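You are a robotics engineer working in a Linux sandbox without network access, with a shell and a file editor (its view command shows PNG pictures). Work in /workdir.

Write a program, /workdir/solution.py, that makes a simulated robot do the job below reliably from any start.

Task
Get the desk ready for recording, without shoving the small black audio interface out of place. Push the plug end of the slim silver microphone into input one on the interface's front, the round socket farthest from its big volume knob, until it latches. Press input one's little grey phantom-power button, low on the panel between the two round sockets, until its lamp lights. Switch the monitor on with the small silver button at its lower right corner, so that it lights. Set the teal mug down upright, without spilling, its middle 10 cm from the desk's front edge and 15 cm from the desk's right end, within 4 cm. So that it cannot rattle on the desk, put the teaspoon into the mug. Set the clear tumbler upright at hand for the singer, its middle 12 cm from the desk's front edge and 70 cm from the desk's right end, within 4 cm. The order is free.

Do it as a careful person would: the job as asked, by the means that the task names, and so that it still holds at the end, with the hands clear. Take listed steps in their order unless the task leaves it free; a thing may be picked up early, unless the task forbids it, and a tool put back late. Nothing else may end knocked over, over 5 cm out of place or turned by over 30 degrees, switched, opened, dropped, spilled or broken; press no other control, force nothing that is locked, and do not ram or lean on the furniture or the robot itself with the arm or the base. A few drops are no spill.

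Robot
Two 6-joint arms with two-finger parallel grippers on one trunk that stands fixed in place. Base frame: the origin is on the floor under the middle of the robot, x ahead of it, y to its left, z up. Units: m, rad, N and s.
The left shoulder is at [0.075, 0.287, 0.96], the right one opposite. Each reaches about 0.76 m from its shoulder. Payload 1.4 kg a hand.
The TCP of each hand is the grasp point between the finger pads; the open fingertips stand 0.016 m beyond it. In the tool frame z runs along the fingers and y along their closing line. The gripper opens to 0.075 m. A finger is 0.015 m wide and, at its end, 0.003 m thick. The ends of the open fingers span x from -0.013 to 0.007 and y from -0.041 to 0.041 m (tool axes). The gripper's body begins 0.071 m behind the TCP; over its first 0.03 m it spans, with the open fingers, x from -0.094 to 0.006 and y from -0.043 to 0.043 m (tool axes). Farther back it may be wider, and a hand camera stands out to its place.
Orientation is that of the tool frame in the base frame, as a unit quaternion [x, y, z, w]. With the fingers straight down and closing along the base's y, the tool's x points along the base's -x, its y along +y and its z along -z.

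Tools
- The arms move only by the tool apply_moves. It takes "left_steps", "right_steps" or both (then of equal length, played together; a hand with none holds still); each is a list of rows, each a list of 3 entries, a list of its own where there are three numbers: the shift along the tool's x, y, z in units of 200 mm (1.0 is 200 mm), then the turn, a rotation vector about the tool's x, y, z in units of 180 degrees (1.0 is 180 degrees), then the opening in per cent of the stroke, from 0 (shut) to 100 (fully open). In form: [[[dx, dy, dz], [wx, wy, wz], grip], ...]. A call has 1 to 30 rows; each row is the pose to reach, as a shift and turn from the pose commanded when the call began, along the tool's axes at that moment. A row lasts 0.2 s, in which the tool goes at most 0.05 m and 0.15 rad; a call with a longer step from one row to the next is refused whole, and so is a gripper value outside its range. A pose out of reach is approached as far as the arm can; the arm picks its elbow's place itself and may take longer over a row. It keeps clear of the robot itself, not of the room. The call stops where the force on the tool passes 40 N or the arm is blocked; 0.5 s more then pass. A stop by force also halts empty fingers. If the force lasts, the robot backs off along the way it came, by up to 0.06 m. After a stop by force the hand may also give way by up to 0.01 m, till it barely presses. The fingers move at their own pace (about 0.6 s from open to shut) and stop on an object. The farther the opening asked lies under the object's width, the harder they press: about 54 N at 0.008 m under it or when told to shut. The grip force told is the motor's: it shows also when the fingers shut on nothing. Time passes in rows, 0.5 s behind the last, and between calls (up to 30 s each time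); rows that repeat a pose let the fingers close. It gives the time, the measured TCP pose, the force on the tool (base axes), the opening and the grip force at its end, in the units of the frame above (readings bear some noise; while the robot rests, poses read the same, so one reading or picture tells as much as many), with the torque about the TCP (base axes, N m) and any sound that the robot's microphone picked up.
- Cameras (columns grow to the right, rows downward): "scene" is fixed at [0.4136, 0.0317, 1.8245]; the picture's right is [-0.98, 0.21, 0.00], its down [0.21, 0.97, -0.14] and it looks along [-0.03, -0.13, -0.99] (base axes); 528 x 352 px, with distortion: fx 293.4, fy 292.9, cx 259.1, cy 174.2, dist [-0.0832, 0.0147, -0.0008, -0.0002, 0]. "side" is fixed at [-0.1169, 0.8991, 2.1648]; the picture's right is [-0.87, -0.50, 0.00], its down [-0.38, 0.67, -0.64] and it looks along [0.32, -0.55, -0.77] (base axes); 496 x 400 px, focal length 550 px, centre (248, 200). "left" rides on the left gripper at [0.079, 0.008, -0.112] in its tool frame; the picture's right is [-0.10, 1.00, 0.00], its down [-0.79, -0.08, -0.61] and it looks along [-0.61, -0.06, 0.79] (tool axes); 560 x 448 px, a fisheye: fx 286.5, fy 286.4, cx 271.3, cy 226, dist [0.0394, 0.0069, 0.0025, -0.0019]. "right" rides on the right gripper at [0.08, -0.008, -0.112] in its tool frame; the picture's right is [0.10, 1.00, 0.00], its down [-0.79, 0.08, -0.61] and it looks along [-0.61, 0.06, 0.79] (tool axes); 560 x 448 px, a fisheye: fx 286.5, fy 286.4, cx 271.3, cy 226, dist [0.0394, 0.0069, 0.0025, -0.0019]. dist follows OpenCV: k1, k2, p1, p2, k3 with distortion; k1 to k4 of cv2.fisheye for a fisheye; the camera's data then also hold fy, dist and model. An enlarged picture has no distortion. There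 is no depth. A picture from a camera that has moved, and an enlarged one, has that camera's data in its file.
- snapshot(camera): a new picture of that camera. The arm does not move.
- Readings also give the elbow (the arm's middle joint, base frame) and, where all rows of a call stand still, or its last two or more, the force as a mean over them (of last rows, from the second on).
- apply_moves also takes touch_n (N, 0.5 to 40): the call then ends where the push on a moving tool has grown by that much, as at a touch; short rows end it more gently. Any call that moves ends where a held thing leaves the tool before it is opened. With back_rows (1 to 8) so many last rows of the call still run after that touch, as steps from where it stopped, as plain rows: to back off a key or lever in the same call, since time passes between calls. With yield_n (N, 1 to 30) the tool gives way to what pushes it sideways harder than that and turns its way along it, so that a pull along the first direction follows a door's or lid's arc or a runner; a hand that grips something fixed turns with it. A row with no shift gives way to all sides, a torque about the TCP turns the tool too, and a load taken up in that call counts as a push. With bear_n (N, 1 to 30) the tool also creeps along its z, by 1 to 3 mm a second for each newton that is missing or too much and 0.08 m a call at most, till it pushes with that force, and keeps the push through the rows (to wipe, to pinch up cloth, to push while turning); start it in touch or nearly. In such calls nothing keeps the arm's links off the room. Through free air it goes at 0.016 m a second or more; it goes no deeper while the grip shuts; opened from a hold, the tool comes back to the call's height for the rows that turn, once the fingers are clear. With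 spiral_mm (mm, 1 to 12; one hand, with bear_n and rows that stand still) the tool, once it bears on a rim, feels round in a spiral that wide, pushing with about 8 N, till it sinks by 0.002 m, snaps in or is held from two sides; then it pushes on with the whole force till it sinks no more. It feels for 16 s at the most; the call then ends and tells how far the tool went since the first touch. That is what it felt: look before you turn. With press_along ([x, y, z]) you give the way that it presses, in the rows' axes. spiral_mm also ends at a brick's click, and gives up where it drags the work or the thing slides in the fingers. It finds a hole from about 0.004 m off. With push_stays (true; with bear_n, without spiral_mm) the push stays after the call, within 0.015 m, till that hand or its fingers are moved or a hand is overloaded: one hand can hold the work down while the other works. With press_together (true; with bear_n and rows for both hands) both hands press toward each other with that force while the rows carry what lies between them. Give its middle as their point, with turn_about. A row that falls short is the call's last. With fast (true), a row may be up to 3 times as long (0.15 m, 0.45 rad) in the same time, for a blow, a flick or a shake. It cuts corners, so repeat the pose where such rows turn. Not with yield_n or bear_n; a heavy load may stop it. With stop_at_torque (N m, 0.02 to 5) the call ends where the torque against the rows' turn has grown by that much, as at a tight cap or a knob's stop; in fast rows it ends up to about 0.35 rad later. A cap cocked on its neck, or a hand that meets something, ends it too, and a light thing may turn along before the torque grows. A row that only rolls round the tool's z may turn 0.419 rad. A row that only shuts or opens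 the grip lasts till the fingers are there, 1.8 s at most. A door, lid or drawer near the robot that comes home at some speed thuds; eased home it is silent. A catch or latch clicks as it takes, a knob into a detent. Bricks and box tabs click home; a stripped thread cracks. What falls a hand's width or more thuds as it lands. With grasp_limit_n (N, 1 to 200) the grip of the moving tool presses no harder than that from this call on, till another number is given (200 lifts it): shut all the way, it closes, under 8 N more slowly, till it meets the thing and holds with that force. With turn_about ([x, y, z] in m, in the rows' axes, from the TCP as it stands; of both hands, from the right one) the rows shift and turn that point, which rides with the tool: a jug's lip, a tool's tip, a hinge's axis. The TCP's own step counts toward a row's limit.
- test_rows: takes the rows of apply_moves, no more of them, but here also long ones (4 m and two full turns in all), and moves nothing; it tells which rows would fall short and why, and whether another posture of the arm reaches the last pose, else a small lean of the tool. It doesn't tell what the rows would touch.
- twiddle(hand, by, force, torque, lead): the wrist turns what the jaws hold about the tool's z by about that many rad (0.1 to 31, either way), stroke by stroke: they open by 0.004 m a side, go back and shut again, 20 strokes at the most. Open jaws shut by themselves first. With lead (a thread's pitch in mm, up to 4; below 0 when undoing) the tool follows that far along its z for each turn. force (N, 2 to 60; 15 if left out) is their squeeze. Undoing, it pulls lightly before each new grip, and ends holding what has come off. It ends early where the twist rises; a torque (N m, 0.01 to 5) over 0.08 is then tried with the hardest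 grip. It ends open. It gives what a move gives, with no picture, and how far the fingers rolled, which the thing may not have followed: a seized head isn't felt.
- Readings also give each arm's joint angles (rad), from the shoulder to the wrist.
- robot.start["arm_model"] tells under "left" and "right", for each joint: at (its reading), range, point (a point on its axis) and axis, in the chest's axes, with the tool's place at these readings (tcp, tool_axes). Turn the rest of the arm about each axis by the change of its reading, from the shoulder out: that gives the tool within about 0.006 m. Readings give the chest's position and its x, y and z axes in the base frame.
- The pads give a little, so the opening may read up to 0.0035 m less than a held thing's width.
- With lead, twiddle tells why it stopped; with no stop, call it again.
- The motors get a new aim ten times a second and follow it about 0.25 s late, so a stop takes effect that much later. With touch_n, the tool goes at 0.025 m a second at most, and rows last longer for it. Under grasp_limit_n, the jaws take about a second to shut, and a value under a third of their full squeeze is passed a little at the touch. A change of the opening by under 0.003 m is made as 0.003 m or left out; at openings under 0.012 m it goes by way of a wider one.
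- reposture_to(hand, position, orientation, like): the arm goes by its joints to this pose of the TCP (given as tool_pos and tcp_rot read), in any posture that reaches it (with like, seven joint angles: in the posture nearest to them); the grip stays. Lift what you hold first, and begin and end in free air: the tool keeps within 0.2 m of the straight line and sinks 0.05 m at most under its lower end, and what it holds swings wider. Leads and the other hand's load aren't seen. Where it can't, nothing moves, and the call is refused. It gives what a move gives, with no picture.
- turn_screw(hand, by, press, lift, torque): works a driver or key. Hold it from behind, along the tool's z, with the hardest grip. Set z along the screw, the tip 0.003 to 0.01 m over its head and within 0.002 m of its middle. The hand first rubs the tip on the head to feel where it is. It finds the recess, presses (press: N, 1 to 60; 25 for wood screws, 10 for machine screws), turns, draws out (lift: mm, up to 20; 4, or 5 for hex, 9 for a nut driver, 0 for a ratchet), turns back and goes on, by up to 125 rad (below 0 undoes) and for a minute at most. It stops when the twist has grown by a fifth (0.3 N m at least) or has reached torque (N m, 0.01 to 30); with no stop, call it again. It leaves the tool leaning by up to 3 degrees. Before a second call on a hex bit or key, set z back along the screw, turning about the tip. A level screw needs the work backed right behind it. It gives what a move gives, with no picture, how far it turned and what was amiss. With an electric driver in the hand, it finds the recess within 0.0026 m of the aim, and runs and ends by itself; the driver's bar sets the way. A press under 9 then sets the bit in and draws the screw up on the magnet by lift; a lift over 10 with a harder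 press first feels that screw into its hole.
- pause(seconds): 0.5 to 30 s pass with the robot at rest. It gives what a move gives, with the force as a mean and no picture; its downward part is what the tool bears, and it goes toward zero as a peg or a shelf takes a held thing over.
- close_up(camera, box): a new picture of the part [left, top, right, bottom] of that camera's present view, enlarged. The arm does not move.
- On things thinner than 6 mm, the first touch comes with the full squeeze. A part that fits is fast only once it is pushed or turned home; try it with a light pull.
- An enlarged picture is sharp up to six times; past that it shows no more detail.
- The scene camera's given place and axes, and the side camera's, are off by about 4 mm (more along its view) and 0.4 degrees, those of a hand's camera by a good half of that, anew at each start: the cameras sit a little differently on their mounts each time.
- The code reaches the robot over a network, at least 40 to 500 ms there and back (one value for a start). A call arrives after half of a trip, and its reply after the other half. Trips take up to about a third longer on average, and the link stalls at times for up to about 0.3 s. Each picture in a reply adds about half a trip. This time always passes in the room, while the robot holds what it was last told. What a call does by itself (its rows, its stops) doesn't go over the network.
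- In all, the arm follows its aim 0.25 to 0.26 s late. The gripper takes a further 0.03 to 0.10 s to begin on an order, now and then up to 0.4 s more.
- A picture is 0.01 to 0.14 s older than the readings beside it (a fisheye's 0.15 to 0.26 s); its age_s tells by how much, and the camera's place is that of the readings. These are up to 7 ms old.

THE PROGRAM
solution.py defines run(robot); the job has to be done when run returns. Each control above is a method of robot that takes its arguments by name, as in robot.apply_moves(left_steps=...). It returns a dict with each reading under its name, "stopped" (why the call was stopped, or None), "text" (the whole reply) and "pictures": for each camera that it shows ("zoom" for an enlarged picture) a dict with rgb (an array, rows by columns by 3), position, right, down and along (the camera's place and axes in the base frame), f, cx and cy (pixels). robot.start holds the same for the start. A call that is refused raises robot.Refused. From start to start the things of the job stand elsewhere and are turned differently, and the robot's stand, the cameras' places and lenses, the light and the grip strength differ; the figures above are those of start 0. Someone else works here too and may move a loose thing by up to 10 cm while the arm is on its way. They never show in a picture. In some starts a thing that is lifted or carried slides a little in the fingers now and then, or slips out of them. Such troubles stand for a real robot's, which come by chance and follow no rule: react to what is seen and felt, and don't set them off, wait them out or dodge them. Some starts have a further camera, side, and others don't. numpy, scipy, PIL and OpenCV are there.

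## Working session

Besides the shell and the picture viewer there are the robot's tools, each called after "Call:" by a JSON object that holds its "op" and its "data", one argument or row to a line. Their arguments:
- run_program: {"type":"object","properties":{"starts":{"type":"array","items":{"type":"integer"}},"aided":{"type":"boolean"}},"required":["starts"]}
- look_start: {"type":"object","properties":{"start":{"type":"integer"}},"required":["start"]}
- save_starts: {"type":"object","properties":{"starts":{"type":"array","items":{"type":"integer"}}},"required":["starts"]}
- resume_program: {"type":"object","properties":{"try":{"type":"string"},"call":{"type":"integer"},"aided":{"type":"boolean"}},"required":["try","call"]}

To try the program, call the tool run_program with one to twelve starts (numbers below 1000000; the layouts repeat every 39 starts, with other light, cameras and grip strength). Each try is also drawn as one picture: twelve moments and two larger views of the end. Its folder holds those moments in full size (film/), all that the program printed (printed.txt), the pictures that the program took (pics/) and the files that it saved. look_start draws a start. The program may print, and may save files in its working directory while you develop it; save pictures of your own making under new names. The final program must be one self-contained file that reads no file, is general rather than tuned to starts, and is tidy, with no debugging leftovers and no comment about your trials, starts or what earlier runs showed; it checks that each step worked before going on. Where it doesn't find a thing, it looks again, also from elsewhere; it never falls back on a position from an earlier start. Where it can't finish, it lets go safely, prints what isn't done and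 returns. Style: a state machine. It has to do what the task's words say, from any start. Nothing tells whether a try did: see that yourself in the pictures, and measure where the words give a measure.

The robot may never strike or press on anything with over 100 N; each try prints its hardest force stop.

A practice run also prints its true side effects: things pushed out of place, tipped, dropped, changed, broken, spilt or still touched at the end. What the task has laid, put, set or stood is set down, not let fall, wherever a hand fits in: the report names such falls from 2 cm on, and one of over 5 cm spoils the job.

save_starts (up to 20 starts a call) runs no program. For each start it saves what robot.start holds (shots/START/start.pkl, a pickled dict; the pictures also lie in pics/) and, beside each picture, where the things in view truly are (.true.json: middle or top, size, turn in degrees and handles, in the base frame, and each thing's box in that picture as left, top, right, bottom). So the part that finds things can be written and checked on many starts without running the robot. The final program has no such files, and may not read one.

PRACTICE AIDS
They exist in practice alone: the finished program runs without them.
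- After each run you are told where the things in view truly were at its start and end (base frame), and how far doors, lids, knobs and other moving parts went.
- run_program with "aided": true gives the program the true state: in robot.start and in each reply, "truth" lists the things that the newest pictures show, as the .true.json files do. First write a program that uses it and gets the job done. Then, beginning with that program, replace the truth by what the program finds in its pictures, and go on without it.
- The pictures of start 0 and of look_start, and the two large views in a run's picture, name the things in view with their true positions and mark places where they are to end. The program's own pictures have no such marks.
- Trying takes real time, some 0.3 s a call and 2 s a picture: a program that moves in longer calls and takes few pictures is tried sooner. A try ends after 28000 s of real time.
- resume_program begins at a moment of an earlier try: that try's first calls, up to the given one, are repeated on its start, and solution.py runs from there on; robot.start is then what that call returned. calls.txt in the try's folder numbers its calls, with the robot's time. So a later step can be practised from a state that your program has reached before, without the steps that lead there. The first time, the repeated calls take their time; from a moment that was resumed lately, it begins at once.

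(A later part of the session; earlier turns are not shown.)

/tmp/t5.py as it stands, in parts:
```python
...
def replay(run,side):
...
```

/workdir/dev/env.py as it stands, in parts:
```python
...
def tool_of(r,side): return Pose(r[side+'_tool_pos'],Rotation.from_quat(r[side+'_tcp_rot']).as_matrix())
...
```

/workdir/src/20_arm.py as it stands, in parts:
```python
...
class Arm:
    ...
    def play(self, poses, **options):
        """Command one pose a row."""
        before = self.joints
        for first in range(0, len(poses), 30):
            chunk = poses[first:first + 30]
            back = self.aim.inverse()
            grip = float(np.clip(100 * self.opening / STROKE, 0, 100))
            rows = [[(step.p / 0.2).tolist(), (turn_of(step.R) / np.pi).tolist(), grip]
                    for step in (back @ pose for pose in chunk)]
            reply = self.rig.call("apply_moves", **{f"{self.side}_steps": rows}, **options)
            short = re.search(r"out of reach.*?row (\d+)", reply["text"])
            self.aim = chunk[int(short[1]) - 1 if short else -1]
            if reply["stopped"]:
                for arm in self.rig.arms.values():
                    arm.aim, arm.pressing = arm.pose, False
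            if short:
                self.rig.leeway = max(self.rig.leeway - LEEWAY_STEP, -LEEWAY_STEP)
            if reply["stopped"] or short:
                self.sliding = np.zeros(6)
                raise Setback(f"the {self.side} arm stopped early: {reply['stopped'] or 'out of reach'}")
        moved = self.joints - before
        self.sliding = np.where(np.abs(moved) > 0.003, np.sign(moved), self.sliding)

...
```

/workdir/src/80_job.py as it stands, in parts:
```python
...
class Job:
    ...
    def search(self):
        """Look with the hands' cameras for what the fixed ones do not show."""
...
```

```bash
cd /workdir && cat src/80_job.py src/90_run.py src/40_desk.py; cat dev/p3.py dev/p1.py; cat tools/n.sh tools/s.sh
```

```text
# ---------------------------------------------------------------- the job

MOST_TRIES = 8                                    # at any one part of the job
MOST_SETBACKS = 30


class Job:
    """The state machine. Each state is a method that gives the next state; a Setback leads to recover."""

    def __init__(self, robot):
        self.rig, self.desk = Rig(robot), Desk()
        self.tries = Counter()
        self.missing = []
        self.phantom_on = self.monitor_on = False

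    def run(self):
        state, setbacks = self.prepare, 0
        while state is not None:
            note("==", state.__name__)
            try:
                state = state()
            except Setback as setback:
                if isinstance(setback, NoWay) and self.rig.leeway < MOST_LEEWAY:
                    self.rig.leeway += LEEWAY_STEP
                    continue
                print(f"{state.__name__}: {setback}")
                note("SETBACK", setback)
                setbacks += 1
                state = self.recover if setbacks < MOST_SETBACKS else self.finish

    def parts(self):
        """The parts of the job that are not done: the state that does each, and what is wanting."""
        desk = self.desk
        return [(state, wanting) for state, done, wanting in (
            (self.put_spoon_in_mug, desk.spoon_in_mug(), "the teaspoon is not in the mug"),
            (self.set_mug, desk.at_goal(MUG), "the mug is not in its place"),
            (self.switch_phantom_on, self.phantom_on, "phantom power is not switched on"),
            (self.plug_in, desk.plugged(), "the microphone is not plugged in"),
            (self.set_tumbler, desk.at_goal(TUMBLER), "the tumbler is not in its place"),
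            (self.switch_monitor_on, self.monitor_on, "the monitor is not switched on")) if not done]

    def clear_away(self):
        """Take both hands off the desk. Where one is in the other's way, it gets a second turn."""
        for arm in (self.rig.left, self.rig.right):
            with suppress(Setback):
                if arm.pressing:
                    arm.relax()
                    arm.glide(arm.aim.shifted(0.04 * EZ), speed=0.06)
                arm.park()
        for arm in self.rig.arms.values():
            arm.park()

    def make_room(self, possible, why):
        found = plan_making_room(self.rig, self.desk, possible)
        if found is None:
            raise NoWay(why)
        self.clear_away()
        move_vessel(self.rig, self.desk, *found)

    def microphone_ready(self):
        return slot_is_up(self.desk) and ready_to_plug(self.desk, self.rig.left, self.desk.place(MIC))

    # The states that look and decide.

    def prepare(self):
        for arm in self.rig.arms.values():
            arm.settle_at(arm.pose)
        for arm in self.rig.arms.values():
            arm.park()
            calibrate(self.rig, arm)
        return self.look

    def look(self):
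        """With the hands out of the way, find the interface and everything that is still loose."""
        desk = self.desk
        self.clear_away()
        realign(self.rig, desk)
        things = [INTERFACE, MUG, TUMBLER] + [SPOON] * (not desk.spoon_in_mug()) + [MIC] * (not desk.plugged())
        self.missing = survey(desk, things, fixed_views(self.rig))
        if desk.spoon_in_mug() and (MUG in self.missing or flat_distance(desk.place(SPOON).p, desk.place(MUG).p) > 0.04):
            self.missing.append(SPOON)
        return self.search if self.missing else self.choose

    def look_past_hand(self):
        """Find the microphone anew while the right hand stays on the interface's lid."""
        self.rig.left.park()
        realign(self.rig, self.desk)
        return self.look if survey(self.desk, [MIC, TUMBLER], fixed_views(self.rig)) else self.choose

    def search(self):
        """Look with the hands' cameras for what the fixed ones do not show."""
        rig, desk = self.rig, self.desk
        if SPOON in self.missing and MUG in desk.places and look_into_mug(rig, desk):
            self.missing.remove(SPOON)
        if self.missing and self.tries[self.search] < MOST_TRIES:
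            self.tries[self.search] += 1
            self.clear_away()
            self.missing = survey(desk, self.missing, hand_views(rig))
        self.clear_away()
        if desk.corner is None:
            raise Setback("the desk's edges are not in sight")
        return self.choose

    def choose(self):
        for state, _ in self.parts():
            if self.tries[state] < MOST_TRIES:
                if self.rig.right.pressing and state not in (self.switch_phantom_on, self.plug_in):
                    return self.look
                self.tries[state] += 1
                return state
        return self.finish

    def recover(self):
        for arm in self.rig.arms.values():
            if arm.holds:
                let_go(arm)
        self.tries[self.recover] += self.rig.right.pressing
        steadied = self.rig.right.pressing and not self.desk.plugged() and self.tries[self.recover] % 4
        return self.look_past_hand if steadied else self.look

    # The states that do the parts of the job.

    def put_spoon_in_mug(self):
        rig, desk = self.rig, self.desk
        plan = plan_dipping(rig, desk)
        if plan:
            dip_spoon(rig, desk, plan)
            return self.check_spoon
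        plan = not dipping_grip(desk, rig.right, desk.place(SPOON)) and plan_turning(rig, desk)
        if plan:
            turn_spoon(rig, desk, plan)
        else:
            self.make_room(lambda then: plan_dipping(rig, then) or plan_turning(rig, then),
                           "the hands cannot get at the teaspoon")
        return self.look

    def check_spoon(self):
        if not look_into_mug(self.rig, self.desk):
            raise Setback("the teaspoon is not seen in the mug")
        return self.look

    def set_vessel(self, vessel):
        rig, desk = self.rig, self.desk
        plan = plan_move(rig, desk, vessel, desk.goal(vessel))
        if plan:
            move_vessel(rig, desk, vessel, plan)
        else:
            self.make_room(lambda then: plan_move(rig, then, vessel, desk.goal(vessel)),
                           f"there is no way to take {vessel.name} to its place")

    def set_mug(self):
        self.set_vessel(MUG)
        return self.check_spoon if self.desk.spoon_in_mug() else self.look

    def set_tumbler(self):
        self.set_vessel(TUMBLER)
        return self.look

    def fetch_microphone(self):
        """Bring the microphone to where the left hand can take it straight to the socket."""
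        rig, desk = self.rig, self.desk
        plan = plan_shifting(rig, desk)
        if plan is None:
            self.make_room(lambda then: plan_shifting(rig, then) or (
                slot_is_up(desk) and ready_to_plug(then, rig.left, then.place(MIC))),
                           "the hands cannot get at the microphone")
            return self.look
        if plan[0] is rig.right:
            self.clear_away()
        shift_microphone(rig, desk, plan)
        return self.look_past_hand if rig.right.pressing else self.look

    def switch_phantom_on(self):
        """The button is pressed first, while the microphone is not yet in the hand's way."""
        rig, desk = self.rig, self.desk
        if self.tries[self.switch_phantom_on] < 4 and not desk.plugged() and not self.microphone_ready():
            return self.fetch_microphone
        plan = plan_phantom(desk, rig.left)
        if plan is None:
            self.make_room(lambda then: plan_phantom(then, rig.left), "the hand cannot get at the phantom-power button")
            return self.look
        if not rig.right.pressing:
            steady_interface(rig, desk)
        rig.heard = ""
        try:
            press_phantom(rig, desk, plan)
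        finally:
            self.phantom_on = "click" in rig.heard
        return self.choose

    def plug_in(self):
        if not self.microphone_ready():
            return self.fetch_microphone
        if not self.rig.right.pressing:
            steady_interface(self.rig, self.desk)
        plug_microphone(self.rig, self.desk)
        return self.look

    def switch_monitor_on(self):
        self.monitor_on = switch_monitor_on(self.rig, self.desk)
        return self.look

    def finish(self):
        for arm in self.rig.arms.values():
            with suppress(Setback):
                if arm.holds:
                    let_go(arm)
        with suppress(Setback):
            self.clear_away()
        wanting = [text for _, text in self.parts()]
        print("Not done: " + "; ".join(wanting) + "." if wanting else "The desk is ready for recording.")
        return None


def run(robot):
    Job(robot).run()


# ---------------------------------------------------------------- the desk

GOALS = {MUG: (0.10, 0.15), TUMBLER: (0.12, 0.70)}        # from the front edge and the right end
NEAR_ENOUGH = 0.02
WITHIN_REACH = level_pose(0.44, 0.0, 0.0), (0.26, 0.52)   # an area: its middle and half sizes


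class Desk:
    """Where the desk's corner and the things on it were last seen."""

    def __init__(self, corner=None, places=()):
        self.corner, self.places = corner, dict(places)
        self.offset = np.zeros(3)                 # from a thing's known place to where a hand has just found it
        self.mic_roll = 0.0                       # how far its slot leans to the right, as a hand last saw it

    def imagined(self, thing, pose):
        """The desk as it would be with a thing at another pose."""
        return Desk(self.corner, {**self.places, thing: pose})

    def place(self, thing):
        if thing not in self.places:
            raise Setback(f"{thing.name} is not in sight")
        return self.places[thing]

    def front_part(self):
        """The area where loose things can be."""
        if self.corner is None:
            return WITHIN_REACH
        return self.corner @ Pose([0.19, 0.48, 0], np.eye(3)), (0.20, 0.48)

    def panel(self):
        return self.place(INTERFACE) @ INTERFACE.SOCKET

    def goal(self, vessel):
        return self.corner([*GOALS[vessel], vessel.level])

    def at_goal(self, vessel):
        return (self.corner is not None and vessel in self.places
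                and flat_distance(self.places[vessel](vessel.middle), self.goal(vessel)) < NEAR_ENOUGH)

    def plugged(self):
        return MIC in self.places and self.places[MIC].p[2] > DESK_HEIGHT + MIC.level + 0.005

    def spoon_in_mug(self):
        return SPOON in self.places and self.places[SPOON].p[2] > DESK_HEIGHT + 0.04

    def margin(self, points):
        """How far the outermost of these points lies inside the desk's edges."""
        return float(self.corner.inverse()(np.atleast_2d(points))[:, :2].min())

    def clearance(self, points, without=(), radii=0.0):
        """The least distance from these points to the things on the desk."""
        least = 1.0
        for thing, pose in self.places.items():
            if thing not in without:
                offsets = np.atleast_2d(points)[:, None] - pose(thing.posts[:, :3])
                beside = np.hypot(offsets[..., 0], offsets[..., 1]) - thing.posts[:, 3] - np.reshape(radii, (-1, 1))
                over = offsets[..., 2]
                outside = np.hypot(np.maximum(beside, 0), np.maximum(over, 0))
                least = min(least, np.min(outside + np.minimum(np.maximum(beside, over), 0)))
        return float(least)

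    def room(self, thing, pose, without=()):
        """The least distance from a thing at a pose to the others."""
        feet = pose(thing.posts[:, :3] * [1, 1, 0] - thing.level * EZ)
        return self.clearance(feet, (thing, *without), thing.posts[:, 3])

    def hand_room(self, pose, opening, without=()):
        """The least distance from a hand to the things, and from its housing to the desk."""
        return min(self.clearance(pose(hand_shape(opening)), without), pose(HOUSING)[:, 2].min() - DESK_HEIGHT - 0.005)
exec(open('dev/p1.py').read().split("if __name__")[0])
import types
# dry run of the job's planners with a map error
def dry(s,err):
    rig,desk=setup(s); sh=np.r_[err,0]; desk.corner=desk.corner.shifted(sh); desk.places={k:v.shifted(sh) for k,v in desk.places.items()}
    J=Job.__new__(Job); J.rig,J.desk,J.tries,J.missing,J.phantom_on,J.monitor_on=rig,desk,Counter(),[],False,False
    o=[]; G=globals()
    J.look=J.look_past_hand=J.check_spoon=lambda: J.choose; J.clear_away=lambda:None
    def dip(rig,desk,p): desk.places[SPOON]=dipped(desk.places[MUG],p[2])
    def tn(rig,desk,p): desk.places[SPOON]=p[2]; o.append('turn')
    def mv(rig,desk,v,p):
        if v is MUG and desk.spoon_in_mug(): desk.places[SPOON]=p[2]@desk.places[MUG].inverse()@desk.places[SPOON]
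        desk.places[v]=p[2]
        if not desk.at_goal(v) or not J.phantom_on and v is TUMBLER: o.append('room'+v.name[4:7])
    def shf(rig,desk,p): desk.places[MIC]=p[2]; o.append('shift')
    def ph(*a): rig.heard='click'
    def pl(*a): desk.places[MIC]=plug_pose(desk.panel(),SEATED)
    def mon(rig,desk):
        f=monitor_fingering(desk,rig.left,true_bezel(layout(s))); q,m=rig.left.chain.nearest(f.at(true_bezel(layout(s)),-0.002))
        if q[2]<0.9: o.append(f'mon{q[2]:.2f}')
        return True
    class Stop(Exception): pass
    def trav(goal,*a,**k): 
        o.append(f'y{np.degrees(bearing(goal.R[:,2])):.0f}'); raise Stop
    def steady(rig,desk):
        rig.right.travel=trav
        with suppress(Stop): real_steady(rig,desk)
        rig.right.pressing=True
    G.update(dip_spoon=dip,turn_spoon=tn,move_vessel=mv,shift_microphone=shf,press_phantom=ph,plug_microphone=pl,switch_monitor_on=mon,steady_interface=steady)
    state=J.choose
    for _ in range(60):
        try:
            if desk.plugged(): rig.right.pressing=False
            state=state()
            if state==J.finish: break
        except NoWay as e:
            if rig.leeway<MOST_LEEWAY: rig.leeway+=LEEWAY_STEP; o.append('+'+state.__name__[:9])
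            else: o.append('FAIL '+str(e)); break
    return ' '.join(o)
real_steady=steady_interface
if __name__=='__main__':
  for s in map(int,sys.argv[2:]) if sys.argv[2:] else range(39):
    t=time.time(); print(s,dry(s,eval(sys.argv[1])),f'{time.time()-t:.0f}s',end=' | ',flush=True)
exec(open('dev/env.py').read())
def setup(s):
    st=pickle.load(open(f'shots/{s}/start.pkl','rb'))
    class Rb: start=st
    rig=Rig(Rb); T=layout(s); desk=Desk(); X,Y,_=T['desk front']['top']; desk.corner=level_pose(X-0.13,Y-0.67,0)
    for th in (MUG,TUMBLER,SPOON,MIC,INTERFACE): desk.places[th]=upright(true_pose(T,th),th)
    return rig,desk
def tilt(tool): return (round(np.degrees(np.arcsin(-tool.R[2,0]))),round(np.degrees(np.arcsin(tool.R[2,1]))))
if __name__=='__main__':
  for s in range(39):
    rig,desk=setup(s); t=time.time(); g=dipping_grip(desk,rig.right,desk.places[SPOON])
    if g: o=f"dip {tilt(g)}"
    else:
        p=plan_turning(rig,desk); o="NONE" if p is None else f"turn {p[0].side[0]} {tilt(p[1])} d{flat_distance(p[2].p,desk.places[SPOON].p):.2f} a{np.degrees(p[2].gap(desk.places[SPOON])[1]):.0f} low{low_way(desk,p[0],SPOON,p[1].inverse(),desk.places[SPOON],p[2]) is not None:d}"
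    G=handle_grip(-0.038,np.pi,-15,0).inverse(); sw=lambda r: r and round(np.degrees(r[0]-rig.right.outward(desk.places[MUG].p)))
    m=desk.places[MUG]; d0=sw(plan_dipping(desk,rig.right,G)); sp=desk.places.pop(SPOON)
    pm=plan_vessel(desk,rig.right,MUG,desk.goal(MUG)); desk.places[MUG]=Pose(desk.goal(MUG),m.R); d1=sw(plan_dipping(desk,rig.right,G)); fr=desk.room(SPOON,sp); del desk.places[MIC]
    pt=plan_vessel(desk,rig.left,TUMBLER,desk.goal(TUMBLER))
    print(s,o,'| mug',pm and (tilt(pm[0]),pm[1]),d0,d1,round(fr*1e3),'| tum',pt and (tilt(pt[0]),pt[1]),round(time.time()-t,1))
#!/bin/bash
# n.sh RUN [grep-pattern]
grep -v '^ *[~^]' /workdir/runs/$1/notes.txt | grep -v ' find \| cal \| survey scene' | cut -c1-${W:-170}
#!/bin/bash
# s.sh RUN from-pattern N : compact notes
W=${W:-135} /workdir/tools/n.sh $1 | grep -v '  line\|survey\|  aim\| == \(look\|choose\|recover\)\|lean\|pic ' | sed -n "/$2/,\$p" | head -${3:-40}
```

```bash
cd /workdir && ls; ls runs 2>/dev/null | tail -20
```

```text
__pycache__
dev
pics
runs
shots
solution.py
src
start0
tools
view
037_start51
037_start52
038_start0
039_start0
040_start0
041_start53
041_start54
041_start55
041_start56
041_start57
041_start58
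041_start59
041_start60
041_start61
041_start62
041_start63
041_start64
042_start53
043_start53
044_start53
```

```bash
cd /workdir && cat /tmp/t5.py; cat /tmp/ed.py; for s in 57 61; do echo "--- $s"; tools/s.sh 041_start$s switch_phantom 34; done
```

```text
exec(open('/workdir/dev/env.py').read())
def replay(run,side):
    L=log(run); aim=None; out=[]
    for i,(n,k,r) in enumerate(L):
        if 'refused' in r: continue
        if n=='start': aim=tool_of(r,side)
        if n=='reposture_to' and k['hand']==side: aim=Pose(k['position'],Rotation.from_quat(k['orientation']).as_matrix())
        if n=='apply_moves' and side+'_steps' in k:
            rows=[aim@Pose(np.array(w[0])*0.2,turn(np.array(w[1])*np.pi)) for w in k[side+'_steps']]
            aim=rows[-1]; out.append((i,r,rows))
        if n=='apply_moves' and r['stopped']: aim=tool_of(r,side)
    return out
if __name__=='__main__':
  for s in (54,55,56,57,58,61,59,60,62,63,64):
    prev=None
    for i,r,rows in replay(f'041_start{s}','right'):
        if 'bear_on_lid' in r['by'] and prev is not None and 'bear_on_lid' in prev['by']:
            t=tool_of(r,'right'); d,a=t.gap(rows[-1]); q=[r['right_joint angles'][j] for j in JOINTS]
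            print(s,i,len(rows),round(d,3),round(a,3),(rows[-1].p-t.p).round(3),'yaw',round(np.degrees(bearing(t.R[:,2]))),np.round(q,2),r['right_wrist_force'],bool(r['stopped']), round(tool_of(prev,'right').gap(rows[-1])[0],3)); break
        prev=r
def sub(f,a,b,n=1):
    f='/workdir/src/'+f; s=open(f).read(); assert s.count(a)==n,(f,a,s.count(a)); open(f,'w').write(s.replace(a,b))
def between(f,a,b,new):
    f='/workdir/src/'+f; s=open(f).read(); i=s.index(a); j=s.index(b,i) if b else len(s); open(f,'w').write(s[:i]+new+s[j:])
--- 57
#131 t204 == switch_phantom_on
#143 t227 touch [5.8 1. 8.8]
#145 t233   !  stopped in row 15 (right hand): the arm was blocked (hand on something outside); the commanded pose is now the measured 
#145 t233 SETBACK the right arm stopped early: stopped in row 15 (right hand): the arm was blocked (hand on something outside); the com
#153 t244 == switch_phantom_on
#165 t266 touch [6.5 0.4 8.6]
#167 t272   !  stopped in row 15 (right hand): the arm was blocked (hand on something outside); the commanded pose is now the measured 
#167 t272 SETBACK the right arm stopped early: stopped in row 15 (right hand): the arm was blocked (hand on something outside); the com
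#173 t281 == switch_phantom_on
#181 t300 touch [-5.7 1.8 9.3]
#183 t306   !  stopped in row 15 (right hand): the arm was blocked (hand on something outside); the commanded pose is now the measured 
#183 t306 SETBACK the right arm stopped early: stopped in row 15 (right hand): the arm was blocked (hand on something outside); the com
#194 t320 == switch_phantom_on
#207 t344 touch [7.8 2. 8. ]
#209 t350   !  stopped in row 15 (right hand): the arm was blocked (hand on something outside); the commanded pose is now the measured 
#209 t350 SETBACK the right arm stopped early: stopped in row 15 (right hand): the arm was blocked (hand on something outside); the com
#215 t358 == switch_phantom_on
#222 t375 touch [-9.4 3.5 10.8]
#224 t381   !  stopped in row 15 (right hand): the arm was blocked (hand on something outside); the commanded pose is now the measured 
#224 t381 SETBACK the right arm stopped early: stopped in row 15 (right hand): the arm was blocked (hand on something outside); the com
#233 t393 == switch_phantom_on
#245 t416 touch [5.5 1.1 8.5]
#247 t422   !  stopped in row 15 (right hand): the arm was blocked (hand on something outside); the commanded pose is now the measured 
#247 t422 SETBACK the right arm stopped early: stopped in row 15 (right hand): the arm was blocked (hand on something outside); the com
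#253 t431 == switch_phantom_on
#260 t448 touch [-8.5 5.7 10.6]
#262 t454   !  stopped in row 15 (right hand): the arm was blocked (hand on something outside); the commanded pose is now the measured 
#262 t454 SETBACK the right arm stopped early: stopped in row 15 (right hand): the arm was blocked (hand on something outside); the com
#268 t462 == switch_phantom_on
#275 t479 touch [-10.1  6.5 10.3]
#277 t485   !  stopped in row 15 (right hand): the arm was blocked (hand on something outside); the commanded pose is now the measured 
#277 t485 SETBACK the right arm stopped early: stopped in row 15 (right hand): the arm was blocked (hand on something outside); the com
#285 t496 == plug_in
#297 t519 touch [6.1 1.4 8.1]
--- 61
#93 t162 == switch_phantom_on
#105 t187 touch [7.2 1.9 9.9]
#107 t194   !  stopped in row 16 (right hand): the arm was blocked (hand on something outside); the commanded pose is now the measured 
#107 t194 SETBACK the right arm stopped early: stopped in row 16 (right hand): the arm was blocked (hand on something outside); the com
#113 t203 == switch_phantom_on
#120 t222 touch [-4.6 1.3 11.9]
#122 t228   !  stopped in row 16 (right hand): the arm was blocked (hand on something outside); the commanded pose is now the measured 
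#122 t228 SETBACK the right arm stopped early: stopped in row 16 (right hand): the arm was blocked (hand on something outside); the com
#130 t239 == switch_phantom_on
#142 t264 touch [6. 2.4 9.3]
#144 t271   !  stopped in row 16 (right hand): the arm was blocked (hand on something outside); the commanded pose is now the measured 
#144 t271 SETBACK the right arm stopped early: stopped in row 16 (right hand): the arm was blocked (hand on something outside); the com
#153 t283 == switch_phantom_on
#159 t301 touch [-4.2 -1.1 11.9]
#161 t307   !  stopped in row 15 (right hand): the arm was blocked (hand on something outside); the commanded pose is now the measured 
#161 t307 SETBACK the right arm stopped early: stopped in row 15 (right hand): the arm was blocked (hand on something outside); the com
#169 t319 == switch_phantom_on
#181 t344 touch [ 6.  2. 10.6]
#183 t350   !  stopped in row 15 (right hand): the arm was blocked (hand on something outside); the commanded pose is now the measured 
#183 t350 SETBACK the right arm stopped early: stopped in row 15 (right hand): the arm was blocked (hand on something outside); the com
#191 t361 == switch_phantom_on
#203 t386 touch [ 6.8 1.7 10.3]
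#205 t393   !  stopped in row 15 (right hand): the arm was blocked (hand on something outside); the commanded pose is now the measured 
#205 t393 SETBACK the right arm stopped early: stopped in row 15 (right hand): the arm was blocked (hand on something outside); the com
#213 t404 == switch_phantom_on
#225 t429 touch [ 6.2 2.3 10.3]
#227 t435   !  stopped in row 15 (right hand): the arm was blocked (hand on something outside); the commanded pose is now the measured 
#227 t435 SETBACK the right arm stopped early: stopped in row 15 (right hand): the arm was blocked (hand on something outside); the com
#235 t447 == switch_phantom_on
#247 t472 touch [6.9 1.7 9.9]
#249 t478   !  stopped in row 15 (right hand): the arm was blocked (hand on something outside); the commanded pose is now the measured 
#249 t478 SETBACK the right arm stopped early: stopped in row 15 (right hand): the arm was blocked (hand on something outside); the com
#255 t487 == plug_in
#261 t505 touch [-10.  4.  12.7]
```

```bash
cd /workdir && cat dev/env.py dev/logger.py dev/main.py tools/mk.sh tools/final.py tools/c.py; cat dev/c1.py | head -40
```

```text
import pickle,glob,json,sys,time
def note(*a): pass
for _f in sorted(glob.glob("/workdir/src/[1-8]*.py")): exec(compile(open(_f).read(),_f,"exec"))
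np.set_printoptions(precision=4, suppress=True, linewidth=200); D=np.radians
def log(run): return pickle.load(open(f'/workdir/runs/{run}/log.pkl','rb'))
def pic(r): return Picture(list(r['pictures'].values())[0])
def tagged(run,tag): return [pic(r) for n,k,r in log(run) if r.get('tag')==tag]
def truth(r): return {t['name']:t for t in r.get('truth',[])}
def flat(p,pose,a0,a1,b0,b1,s):
    A,B=np.meshgrid(np.arange(a0,a1,1/s),np.arange(b1,b0,-1/s))
    im=p.sample(p.pixel(pose(np.stack([A,B,0*A],-1)/1e3))).copy()
    return im
def ticks(im,a0,a1,b0,b1,s,step=10):
    im=im.copy()
    for A in range(int(np.ceil(a0/step)*step),int(a1),step): x=int((A-a0)*s); cv2.putText(im,str(A),(x+1,10),0,0.35,(255,255,0)); cv2.line(im,(x,0),(x,14),(255,255,0))
    for B in range(int(np.ceil(b0/step)*step),int(b1),step): y=int((b1-B)*s); cv2.putText(im,str(B),(0,y),0,0.35,(255,255,0)); cv2.line(im,(0,y),(14,y),(255,255,0))
    return im
def show(rows,name='a'):
    rows=[np.hstack([cv2.copyMakeBorder(i,0,max(j.shape[0] for j in r)-i.shape[0],0,0,0) for i in r]) if isinstance(r,list) else r for r in rows]
    W=max(r.shape[1] for r in rows); cv2.imwrite(f'/workdir/view/{name}.png',np.vstack([cv2.copyMakeBorder(r,0,0,0,W-r.shape[1],0) for r in rows])[:,:,::-1])
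def grid(ims,cols,name='a'): show([ims[i:i+cols] for i in range(0,len(ims),cols)],name)
def true_panel(T):
    g=T['audio interface']; a=heading(np.radians(g['yaw'])); R=turn(a*np.radians(g['tilt']-90))@np.c_[a,EZ,np.cross(a,EZ)]
    return Pose(np.array(g['centre'])-R@[0.0895,0.0005,-0.0645],R)
def true_bezel(T):
    o=np.array(T['desk front']['top'])-[0.385,0.25,0.728]
    return Pose(o+[0.722,0.135,0.868],turn(-EZ*0.195)@np.c_[-EY,EZ,-EX])
def overlay(p,pose,edges_of,im=None,k=1):
    im=(p.rgb.copy() if k==1 else cv2.resize(p.rgb,None,fx=k,fy=k,interpolation=cv2.INTER_CUBIC)) if im is None else im
    for line,_,_ in edges_of(pose.inverse()(p.pose.p)):
        for q in p.pixel(pose(line)):
            if np.all(np.abs(q)<5000): cv2.circle(im,tuple(np.round(((q+0.5)*k-0.5)).astype(int)),1,(0,255,0),-1)
    return im
def tool_of(r,side): return Pose(r[side+'_tool_pos'],Rotation.from_quat(r[side+'_tcp_rot']).as_matrix())
def withtool(run,side):
    last=None
    for i,(n,k,r) in enumerate(log(run)):
        if 'left_tool_pos' in r: last=r
        if n in('snapshot','close_up') and k['camera']==side: yield i,r.get('tag'),pic(r),tool_of(last,side),last[side+'_gripper_width']
def true_mic(T):
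    return Pose(np.array(T['condenser microphone']['centre'])+[0.08,0,0],np.c_[EZ,EY,-EX])
def layout(s):
    T={}
    for f in sorted(glob.glob(f'/workdir/shots/{s%39}/pics/*.true.json')):
        for t in json.load(open(f))['things']: T.setdefault(t['name'],t)
    return T
S=[3,5,6,10,14,17,24,26,27,30,33,36]
def ortho(ps,z,g):
    P=Pose([0.42,0,z],np.c_[-EY,EX,EZ]); out=None
    for p in ps:
        f,seen=flattened(p,P,560,290,g)
        out=f*seen[...,None] if out is None else np.where(seen[...,None],f,out)
    return out
def true_pose(T,th):
    if th is MUG:
        t=T['mug']; h=heading(D(t['yaw'])); return Pose(np.r_[(np.array(t['centre'])-0.019*h)[:2],0.823],turn(EZ*D(t['yaw'])))
    if th is TUMBLER: return Pose(np.r_[T['tumbler']['centre'][:2],0.82],np.eye(3))
    if th is SPOON: return Pose(T['teaspoon']['centre'],turn(EZ*D(T['teaspoon']['yaw'])))
    if th is MIC: return Pose(T['condenser microphone']['centre'],np.eye(3))
    t=T['audio interface']; return Pose(t['centre'],turn(EZ*D(t['yaw']+90)))
def P_(run,i):
    n,k,r=log(run)[i]; return Picture(list(r['pictures'].values())[0])


import pickle,inspect,traceback,time as _time
_L=None; _NOTES=[]
class _Logged:
    def __init__(s,robot): s._r=robot; s.start=robot.start; s.Refused=robot.Refused; s.log=[('start',{},robot.start)]; s.T={}; s.T.update(truth(robot.start)); s.t=0
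    def __getattr__(s,name):
        f=getattr(s._r,name)
        def g(**k):
            try: r=f(**k)
            except s.Refused as e: note('REFUSED',name,str(e)[:200]); s.log.append((name,k,{'refused':str(e)})); raise
            st=[fr.function for fr in inspect.stack(0)[1:9]]
            q=dict(r); q['by']=st; s.T.update(truth(r)); s.t=r.get('time',s.t)
            if name not in('close_up','snapshot'): q.pop('pictures',None)
            s.log.append((name,k,q))
            if r.get('heard') or r.get('stopped'): note('  !',r.get('heard',''),r.get('stopped') or '',st[2:6])
            return r
        return g
def truth(r): return {t['name']:t for t in r.get('truth',[])}
np.set_printoptions(precision=3, suppress=True, linewidth=200)
D=np.radians
def true_pose(T,th):
    if th is MUG:
        t=T['mug']; h=heading(D(t['yaw'])); return Pose(np.r_[(np.array(t['centre'])-0.019*h)[:2],0.823],turn(EZ*D(t['yaw'])))
    if th is TUMBLER: return Pose(np.r_[T['tumbler']['centre'][:2],0.82],np.eye(3))
    if th is SPOON: return Pose(T['teaspoon']['centre'],turn(EZ*D(T['teaspoon']['yaw'])))
    if th is MIC: return Pose(T['condenser microphone']['centre'],np.eye(3))
    t=T['audio interface']; return Pose(t['centre'],turn(EZ*D(t['yaw']+90)))
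_N={'mug':'mug','tum':'tumbler','spoon':'teaspoon','mic':'condenser microphone','box':'audio interface'}
def tr(n):
    t=_L.T.get(_N.get(n,n)) if _L else None
    return t and f"<{n} {t.get('centre')} y{t.get('yaw')} t{t.get('tilt')}>"
def _fmt(a):
    if isinstance(a,Picture): return ''
    if isinstance(a,Thing): return a.name[4:]
    if isinstance(a,Pose): return f"{a.p.round(3)}y{np.degrees(bearing(a.R[:,0])):.0f}"
    if isinstance(a,np.ndarray): return str(a.round(1) if np.abs(a).max()>1.5 else a.round(4)).replace('  ',' ')
    if isinstance(a,float): return f"{a:.3g}"
    return str(a)
def note(*a):
    if _L is None: return
    if isinstance(a[0],str) and a[0]=='survey' and a[3] is not None:
        try: Q=true_pose(_L.T,a[2]); a=a+('err',(a[3].p-Q.p)[:2]*1e3,round(np.degrees(wrap(bearing(a[3].R[:,0])-bearing(Q.R[:,0])))))
        except KeyError: pass
    if isinstance(a[0],str) and a[0]=='corner' and 'desk front' in _L.T: X,Y,_=_L.T['desk front']['top']; a=a+('err',(a[2].p[:2]-[X-0.13,Y-0.67])*1e3)
    _NOTES.append(f"#{len(_L.log)-1} t{_L.t:.0f} "+' '.join(map(_fmt,a)))
def run(robot):
    global _L
    _L=_Logged(robot); t0=_time.time()
    try: main(_L)
    except Exception: _NOTES.append(traceback.format_exc()); print(_NOTES[-1][-300:])
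    finally:
        note('end real',_time.time()-t0,'cpu',_time.process_time())
        pickle.dump(_L.log,open('log.pkl','wb')); open('notes.txt','w').write('\n'.join(_NOTES)+'\n')
def begin(robot,things=None):
    rig=Rig(robot); desk=Desk()
    for a in rig.arms.values(): a.settle_at(a.pose)
    for a in rig.arms.values(): a.park(); calibrate(rig,a)
    survey(desk,things or (INTERFACE,MUG,TUMBLER,SPOON,MIC),fixed_views(rig))
    if 'desk front' in robot.T: X,Y,_=robot.T['desk front']['top']; note('corner err',(desk.corner.p[:2]-[X-0.13,Y-0.67])*1e3,desk.corner)
    return rig,desk
def main(robot): Job(robot).run()
#!/bin/bash
# mk.sh dev/eN.py : builds an exploration solution.py
cd /workdir; cat src/[1-8]*.py dev/logger.py "$@" > solution.py; python3 -m py_compile solution.py
"""Builds the final solution.py from src/, without the debugging notes."""
import glob,re,ast,py_compile
text=''.join(open(f).read() for f in sorted(glob.glob('/workdir/src/*.py')))
text=''.join(l for l in text.splitlines(True) if not re.match(r'\s*note\(',l))
head=open('/workdir/dev/head.txt').read()
open('/workdir/solution.py','w').write(head+text)
ast.parse(text); assert 'note(' not in text and 'tr(' not in re.sub(r'\w+tr\(','',text)
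print(len(text.splitlines()),'lines; longest',max(map(len,text.splitlines())))
import sys,pickle,numpy as np,re
# c.py run first last side
L=pickle.load(open(f'/workdir/runs/{sys.argv[1]}/log.pkl','rb')); side=sys.argv[4]
for i in range(int(sys.argv[2]),int(sys.argv[3])+1):
    n,k,r=L[i]
    if n in('close_up','snapshot'): continue
    if 'refused' in r: print(i,n,r['refused'][:200]); continue
    extra=' '.join(l for l in r['text'].split('\n') if not re.match(r'(time|left_|right_|chest|truth)',l))[:int(sys.argv[5]) if len(sys.argv)>5 else 0]
    print(i,r['by'][2:5],len(k.get(side+'_steps',[])),r[side+'_tool_pos'],r[side+'_wrist_force'],r[side+'_moment'],[r[side+'_joint angles'][j] for j in (0,1,3,4,5,6)],extra)
def heard(rig): return rig.reply.get('heard','')
def calibrate(rig,arm):
    pic=rig.close_up(arm.side,arm.pose([[0.005,-0.04,0.013],[0.005,0.04,0.013]]),0.016)
    o=camera_offset(pic,arm.pose,arm.width); print(arm.side,'cam',None if o is None else o*1e3)
    if o is not None: arm.mount=arm.mount.shifted(o)
def lean(arm,q,force,at,speed=0.04,**k):
    aim=np.clip(q+arm.chain.give(arm.joints,force,at),arm.chain.low,arm.chain.high)
    return arm.run(arm.joint_path(arm.solve(arm.aim),aim),speed,spin=0.25,rest=2,**k)
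def box(rig,robot):
    rig.snapshot('scene'); t=truth(robot.log[-1][2]).get('audio interface'); return t and (t['centre'],t['yaw'],t['tilt'])
def hold(rig,P,N,robot):
    R=rig.right; R.opening=0
    spot=P([0.03,0.0215,-0.05])
    for pitch in range(30,60,5):
        Rm=tool_turn(D(62),D(pitch)); p=Pose(spot-Rm@TIP,Rm)
        if R.chain.solve(p.shifted([0.01,0.01,0.03]),margin=0.05) is not None: break
    swing(R,p.shifted([0,0,0.12])); R.glide(p.shifted([0,0,0.035]),speed=0.08); R.glide(p.shifted([0,0,0.02]),speed=0.03,rest=2)
    f0=R.force; a0=R.aim; z0=R.pose.p[2]; lead=R.lead()
    for i in range(1,12):
        R.run([a0.shifted([0,0,-0.004*i])],0.03,rest=1)
        if R.pose.p[2]-(z0-0.004*i)>0.004: break
    print('touch',((R.pose(TIP)-spot)*1e3).round(1),R.force-f0)
    for f in (2,3,4,6,9,14,N):
        st=lean(R,R.joints+lead,-f*EZ,R.pose(TIP)); print(f,st,((R.pose(TIP)-spot)*1e3).round(1),R.force-f0)
    print(box(rig,robot)); return lead
def approach(arm,pose,back,lead=None,rows=3,**k):
    q=arm.solve(pose); way=q-arm.solve(pose.shifted(back),q); way=np.sign(way)*np.maximum(np.abs(way),0.012+2*FRICTION_LAG)
    aim=q+(arm.lead() if lead is None else lead); F=arm.chain.forward
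    arm.run([F(aim-way)],0.06,rest=1); arm.play([F(aim-way*(1-(i+1)/rows)) for i in range(rows)]+[F(aim)],**k)
    return (arm.pose.p-pose.p)*1e3
def which(robot):
    import glob,json
    p=np.array(robot.start['pictures']['scene']['position'])
    for s in range(39):
        q=np.array(json.load(open(glob.glob(f'/workdir/shots/{s}/pics/*scene.json')[0]))['position'])
        if np.abs(p-q).max()<2e-3: return s
def touch_top(R,spot,yaw,pitches):
    R.opening=0
    for pitch in pitches:
        Rm=tool_turn(D(yaw),D(pitch)); p=Pose(spot-Rm@TIP,Rm)
```

```bash
cd /workdir && python3 /tmp/t5.py; python3 - <<'E'
exec(open('/tmp/t5.py').read().split("if __name__")[0])
import re
for run in ('041_start57','041_start61','041_start58'):
    R=replay(run,'right'); prev=None
    for i,r,rows in R:
        if r['stopped'] and 'bear_on_lid' in r['by']:
            n=int(re.search(r'row (\d+)',r['stopped'])[1]); t=tool_of(r,'right'); p=tool_of(prev,'right')
            print(run,i,len(rows),n,'gap at stop row',np.round(p.gap(rows[n-1]),3),'change',np.round(prow.gap(rows[n-1]),3),'start gap',np.round(p.gap(prow),3),'moved',np.round(p.gap(t),3))
            print(r['text'][:900]); break
        prev=r; prow=rows[-1]
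E
```

```text
54 104 15 0.098 0.272 [-0.042 -0.037 -0.081] yaw 70 [0.34 1.11 1.06 0.34 0.96 0.05] [-1.3, 0.4, 12.1] False 0.111
55 122 12 0.078 0.215 [-0.034 -0.031 -0.064] yaw 81 [ 0.27  1.01  1.22  0.49  0.85 -0.33] [2.3, 1.5, 12.0] False 0.087
56 105 14 0.097 0.262 [-0.047 -0.03  -0.08 ] yaw 67 [ 0.24  1.12  1.05  0.37  0.92 -0.05] [-0.8, 0.4, 12.6] False 0.107
57 145 15 0.121 0.349 [-0.057 -0.047 -0.095] yaw 66 [0.43 1.18 0.96 0.26 1.03 0.13] [1.2, 1.0, 0.3] True 0.118
58 107 17 0.137 0.387 [-0.071 -0.045 -0.108] yaw 53 [0.34 1.18 1.   0.1  1.11 0.3 ] [1.7, 0.9, -0.5] True 0.135
61 107 16 0.129 0.362 [-0.061 -0.05  -0.101] yaw 62 [0.44 1.14 1.05 0.15 1.08 0.23] [1.4, 0.7, 0.3] True 0.125
59 134 12 0.074 0.211 [-0.032 -0.034 -0.058] yaw 82 [ 0.4   0.85  1.5   0.3   0.92 -0.18] [0.0, 0.3, 13.1] False 0.085
60 135 12 0.075 0.217 [-0.035 -0.033 -0.057] yaw 81 [ 0.38  0.87  1.5   0.3   0.91 -0.21] [0.9, -0.1, 12.1] False 0.081
62 106 15 0.101 0.273 [-0.047 -0.036 -0.081] yaw 67 [0.36 1.13 1.04 0.32 0.99 0.06] [1.2, 2.1, 12.4] False 0.111
63 143 14 0.099 0.263 [-0.043 -0.036 -0.081] yaw 73 [ 0.33  1.18  0.96  0.42  0.91 -0.06] [-2.6, 0.4, 13.5] False 0.109
64 163 14 0.096 0.258 [-0.046 -0.031 -0.079] yaw 71 [ 0.26  1.14  1.    0.44  0.9  -0.13] [0.2, 1.4, 13.9] False 0.106
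041_start57 145 15 15 gap at stop row [0.118 0.303] change [0.086 0.22 ] start gap [0.032 0.083] moved [0.018 0.066]
time: 232.7
left_tool_pos: [0.0005, 0.6194, 0.9995]
left_tcp_rot: [0.865, -0.501, 0.0, 0.001]
left_wrist_force: [-0.2, 1.6, 0.1]
left_mean force: [-0.34, 0.12, 0.09]
left_moment: [-0.05, -0.02, -0.01]
left_gripper_width: 0.075
left_gripper_force: 0.0
left_joint angles: [-1.794, 0.377, 0.0, 1.299, 1.468, 1.573, 0.297]
left_elbow: [0.0341, 0.4142, 1.2058]
right_tool_pos: [0.5821, 0.0384, 0.7946]
right_tcp_rot: [-0.228, 0.873, 0.338, 0.268]
right_wrist_force: [1.2, 1.0, 0.3]
right_mean force: [3.5, 2.45, 11.0]
right_moment: [0.12, -0.07, 0.04]
right_gripper_width: 0.0
right_gripper_force: 9.7
right_joint angles: [0.428, 1.176, 0.0, 0.962, 0.257, 1.026, 0.134]
right_elbow: [0.3, -0.191, 1.062]
right joints allow a turn about the tool's z of: [1.92, -2.094]
chest position: [-0.0001, 0.0, 0.9601]
chest axes: [[1.0, 0.0, 0.0], [0.0, 1.0, 0.0], [0.0, 0.0, 1.0]]
stops so far: 1
stopped in row 15 
041_start61 107 16 16 gap at stop row [0.125 0.323] change [0.091 0.239] start gap [0.035 0.085] moved [0.019 0.065]
time: 193.9
left_tool_pos: [0.0004, 0.6192, 1.0003]
left_tcp_rot: [0.866, -0.501, 0.0, 0.0]
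left_wrist_force: [0.2, 1.1, -0.4]
left_mean force: [-0.05, -0.72, 0.04]
left_moment: [-0.02, -0.02, 0.0]
left_gripper_width: 0.075
left_gripper_force: 0.0
left_joint angles: [-1.794, 0.375, 0.0, 1.297, 1.47, 1.573, 0.298]
left_elbow: [0.034, 0.4141, 1.2061]
right_tool_pos: [0.5828, 0.0436, 0.7966]
right_tcp_rot: [-0.189, 0.878, 0.337, 0.283]
right_wrist_force: [1.4, 0.7, 0.3]
right_mean force: [-0.77, 0.56, 12.58]
right_moment: [0.13, -0.06, 0.02]
right_gripper_width: 0.0
right_gripper_force: 31.4
right_joint angles: [0.442, 1.14, 0.0, 1.047, 0.154, 1.077, 0.229]
right_elbow: [0.295, -0.1891, 1.0699]
right joints allow a turn about the tool's z of: [1.745, -2.269]
chest position: [-0.0001, -0.0001, 0.9599]
chest axes: [[1.0, 0.0, 0.0], [0.0, 1.0, 0.0], [0.0, 0.0, 1.0]]
stops so far: 1
stopped in 
041_start58 107 17 17 gap at stop row [0.135 0.352] change [0.098 0.257] start gap [0.037 0.095] moved [0.019 0.071]
time: 205.0
left_tool_pos: [0.0005, 0.6197, 1.0007]
left_tcp_rot: [0.865, -0.502, -0.003, 0.0]
left_wrist_force: [0.6, -0.8, -1.5]
left_mean force: [0.0, -0.42, -0.2]
left_moment: [0.0, 0.03, -0.02]
left_gripper_width: 0.0749
left_gripper_force: 0.2
left_joint angles: [-1.794, 0.374, 0.0, 1.295, 1.468, 1.574, 0.297]
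left_elbow: [0.0338, 0.4139, 1.2059]
right_tool_pos: [0.6295, -0.0054, 0.7939]
right_tcp_rot: [-0.113, 0.884, 0.326, 0.316]
right_wrist_force: [1.7, 0.9, -0.5]
right_mean force: [-1.65, 0.45, 12.33]
right_moment: [0.13, -0.11, 0.02]
right_gripper_width: 0.0
right_gripper_force: 33.1
right_joint angles: [0.344, 1.183, 0.0, 1.0, 0.105, 1.107, 0.302]
right_elbow: [0.309, -0.2109, 1.06]
right joints allow a turn about the tool's z of: [1.745, -2.269]
chest position: [0.0, 0.0001, 0.96]
chest axes: [[1.0, 0.0, 0.0], [0.0, 1.0, 0.0], [0.0, 0.0, 1.0]]
stops so far: 1
stopped in row 
```

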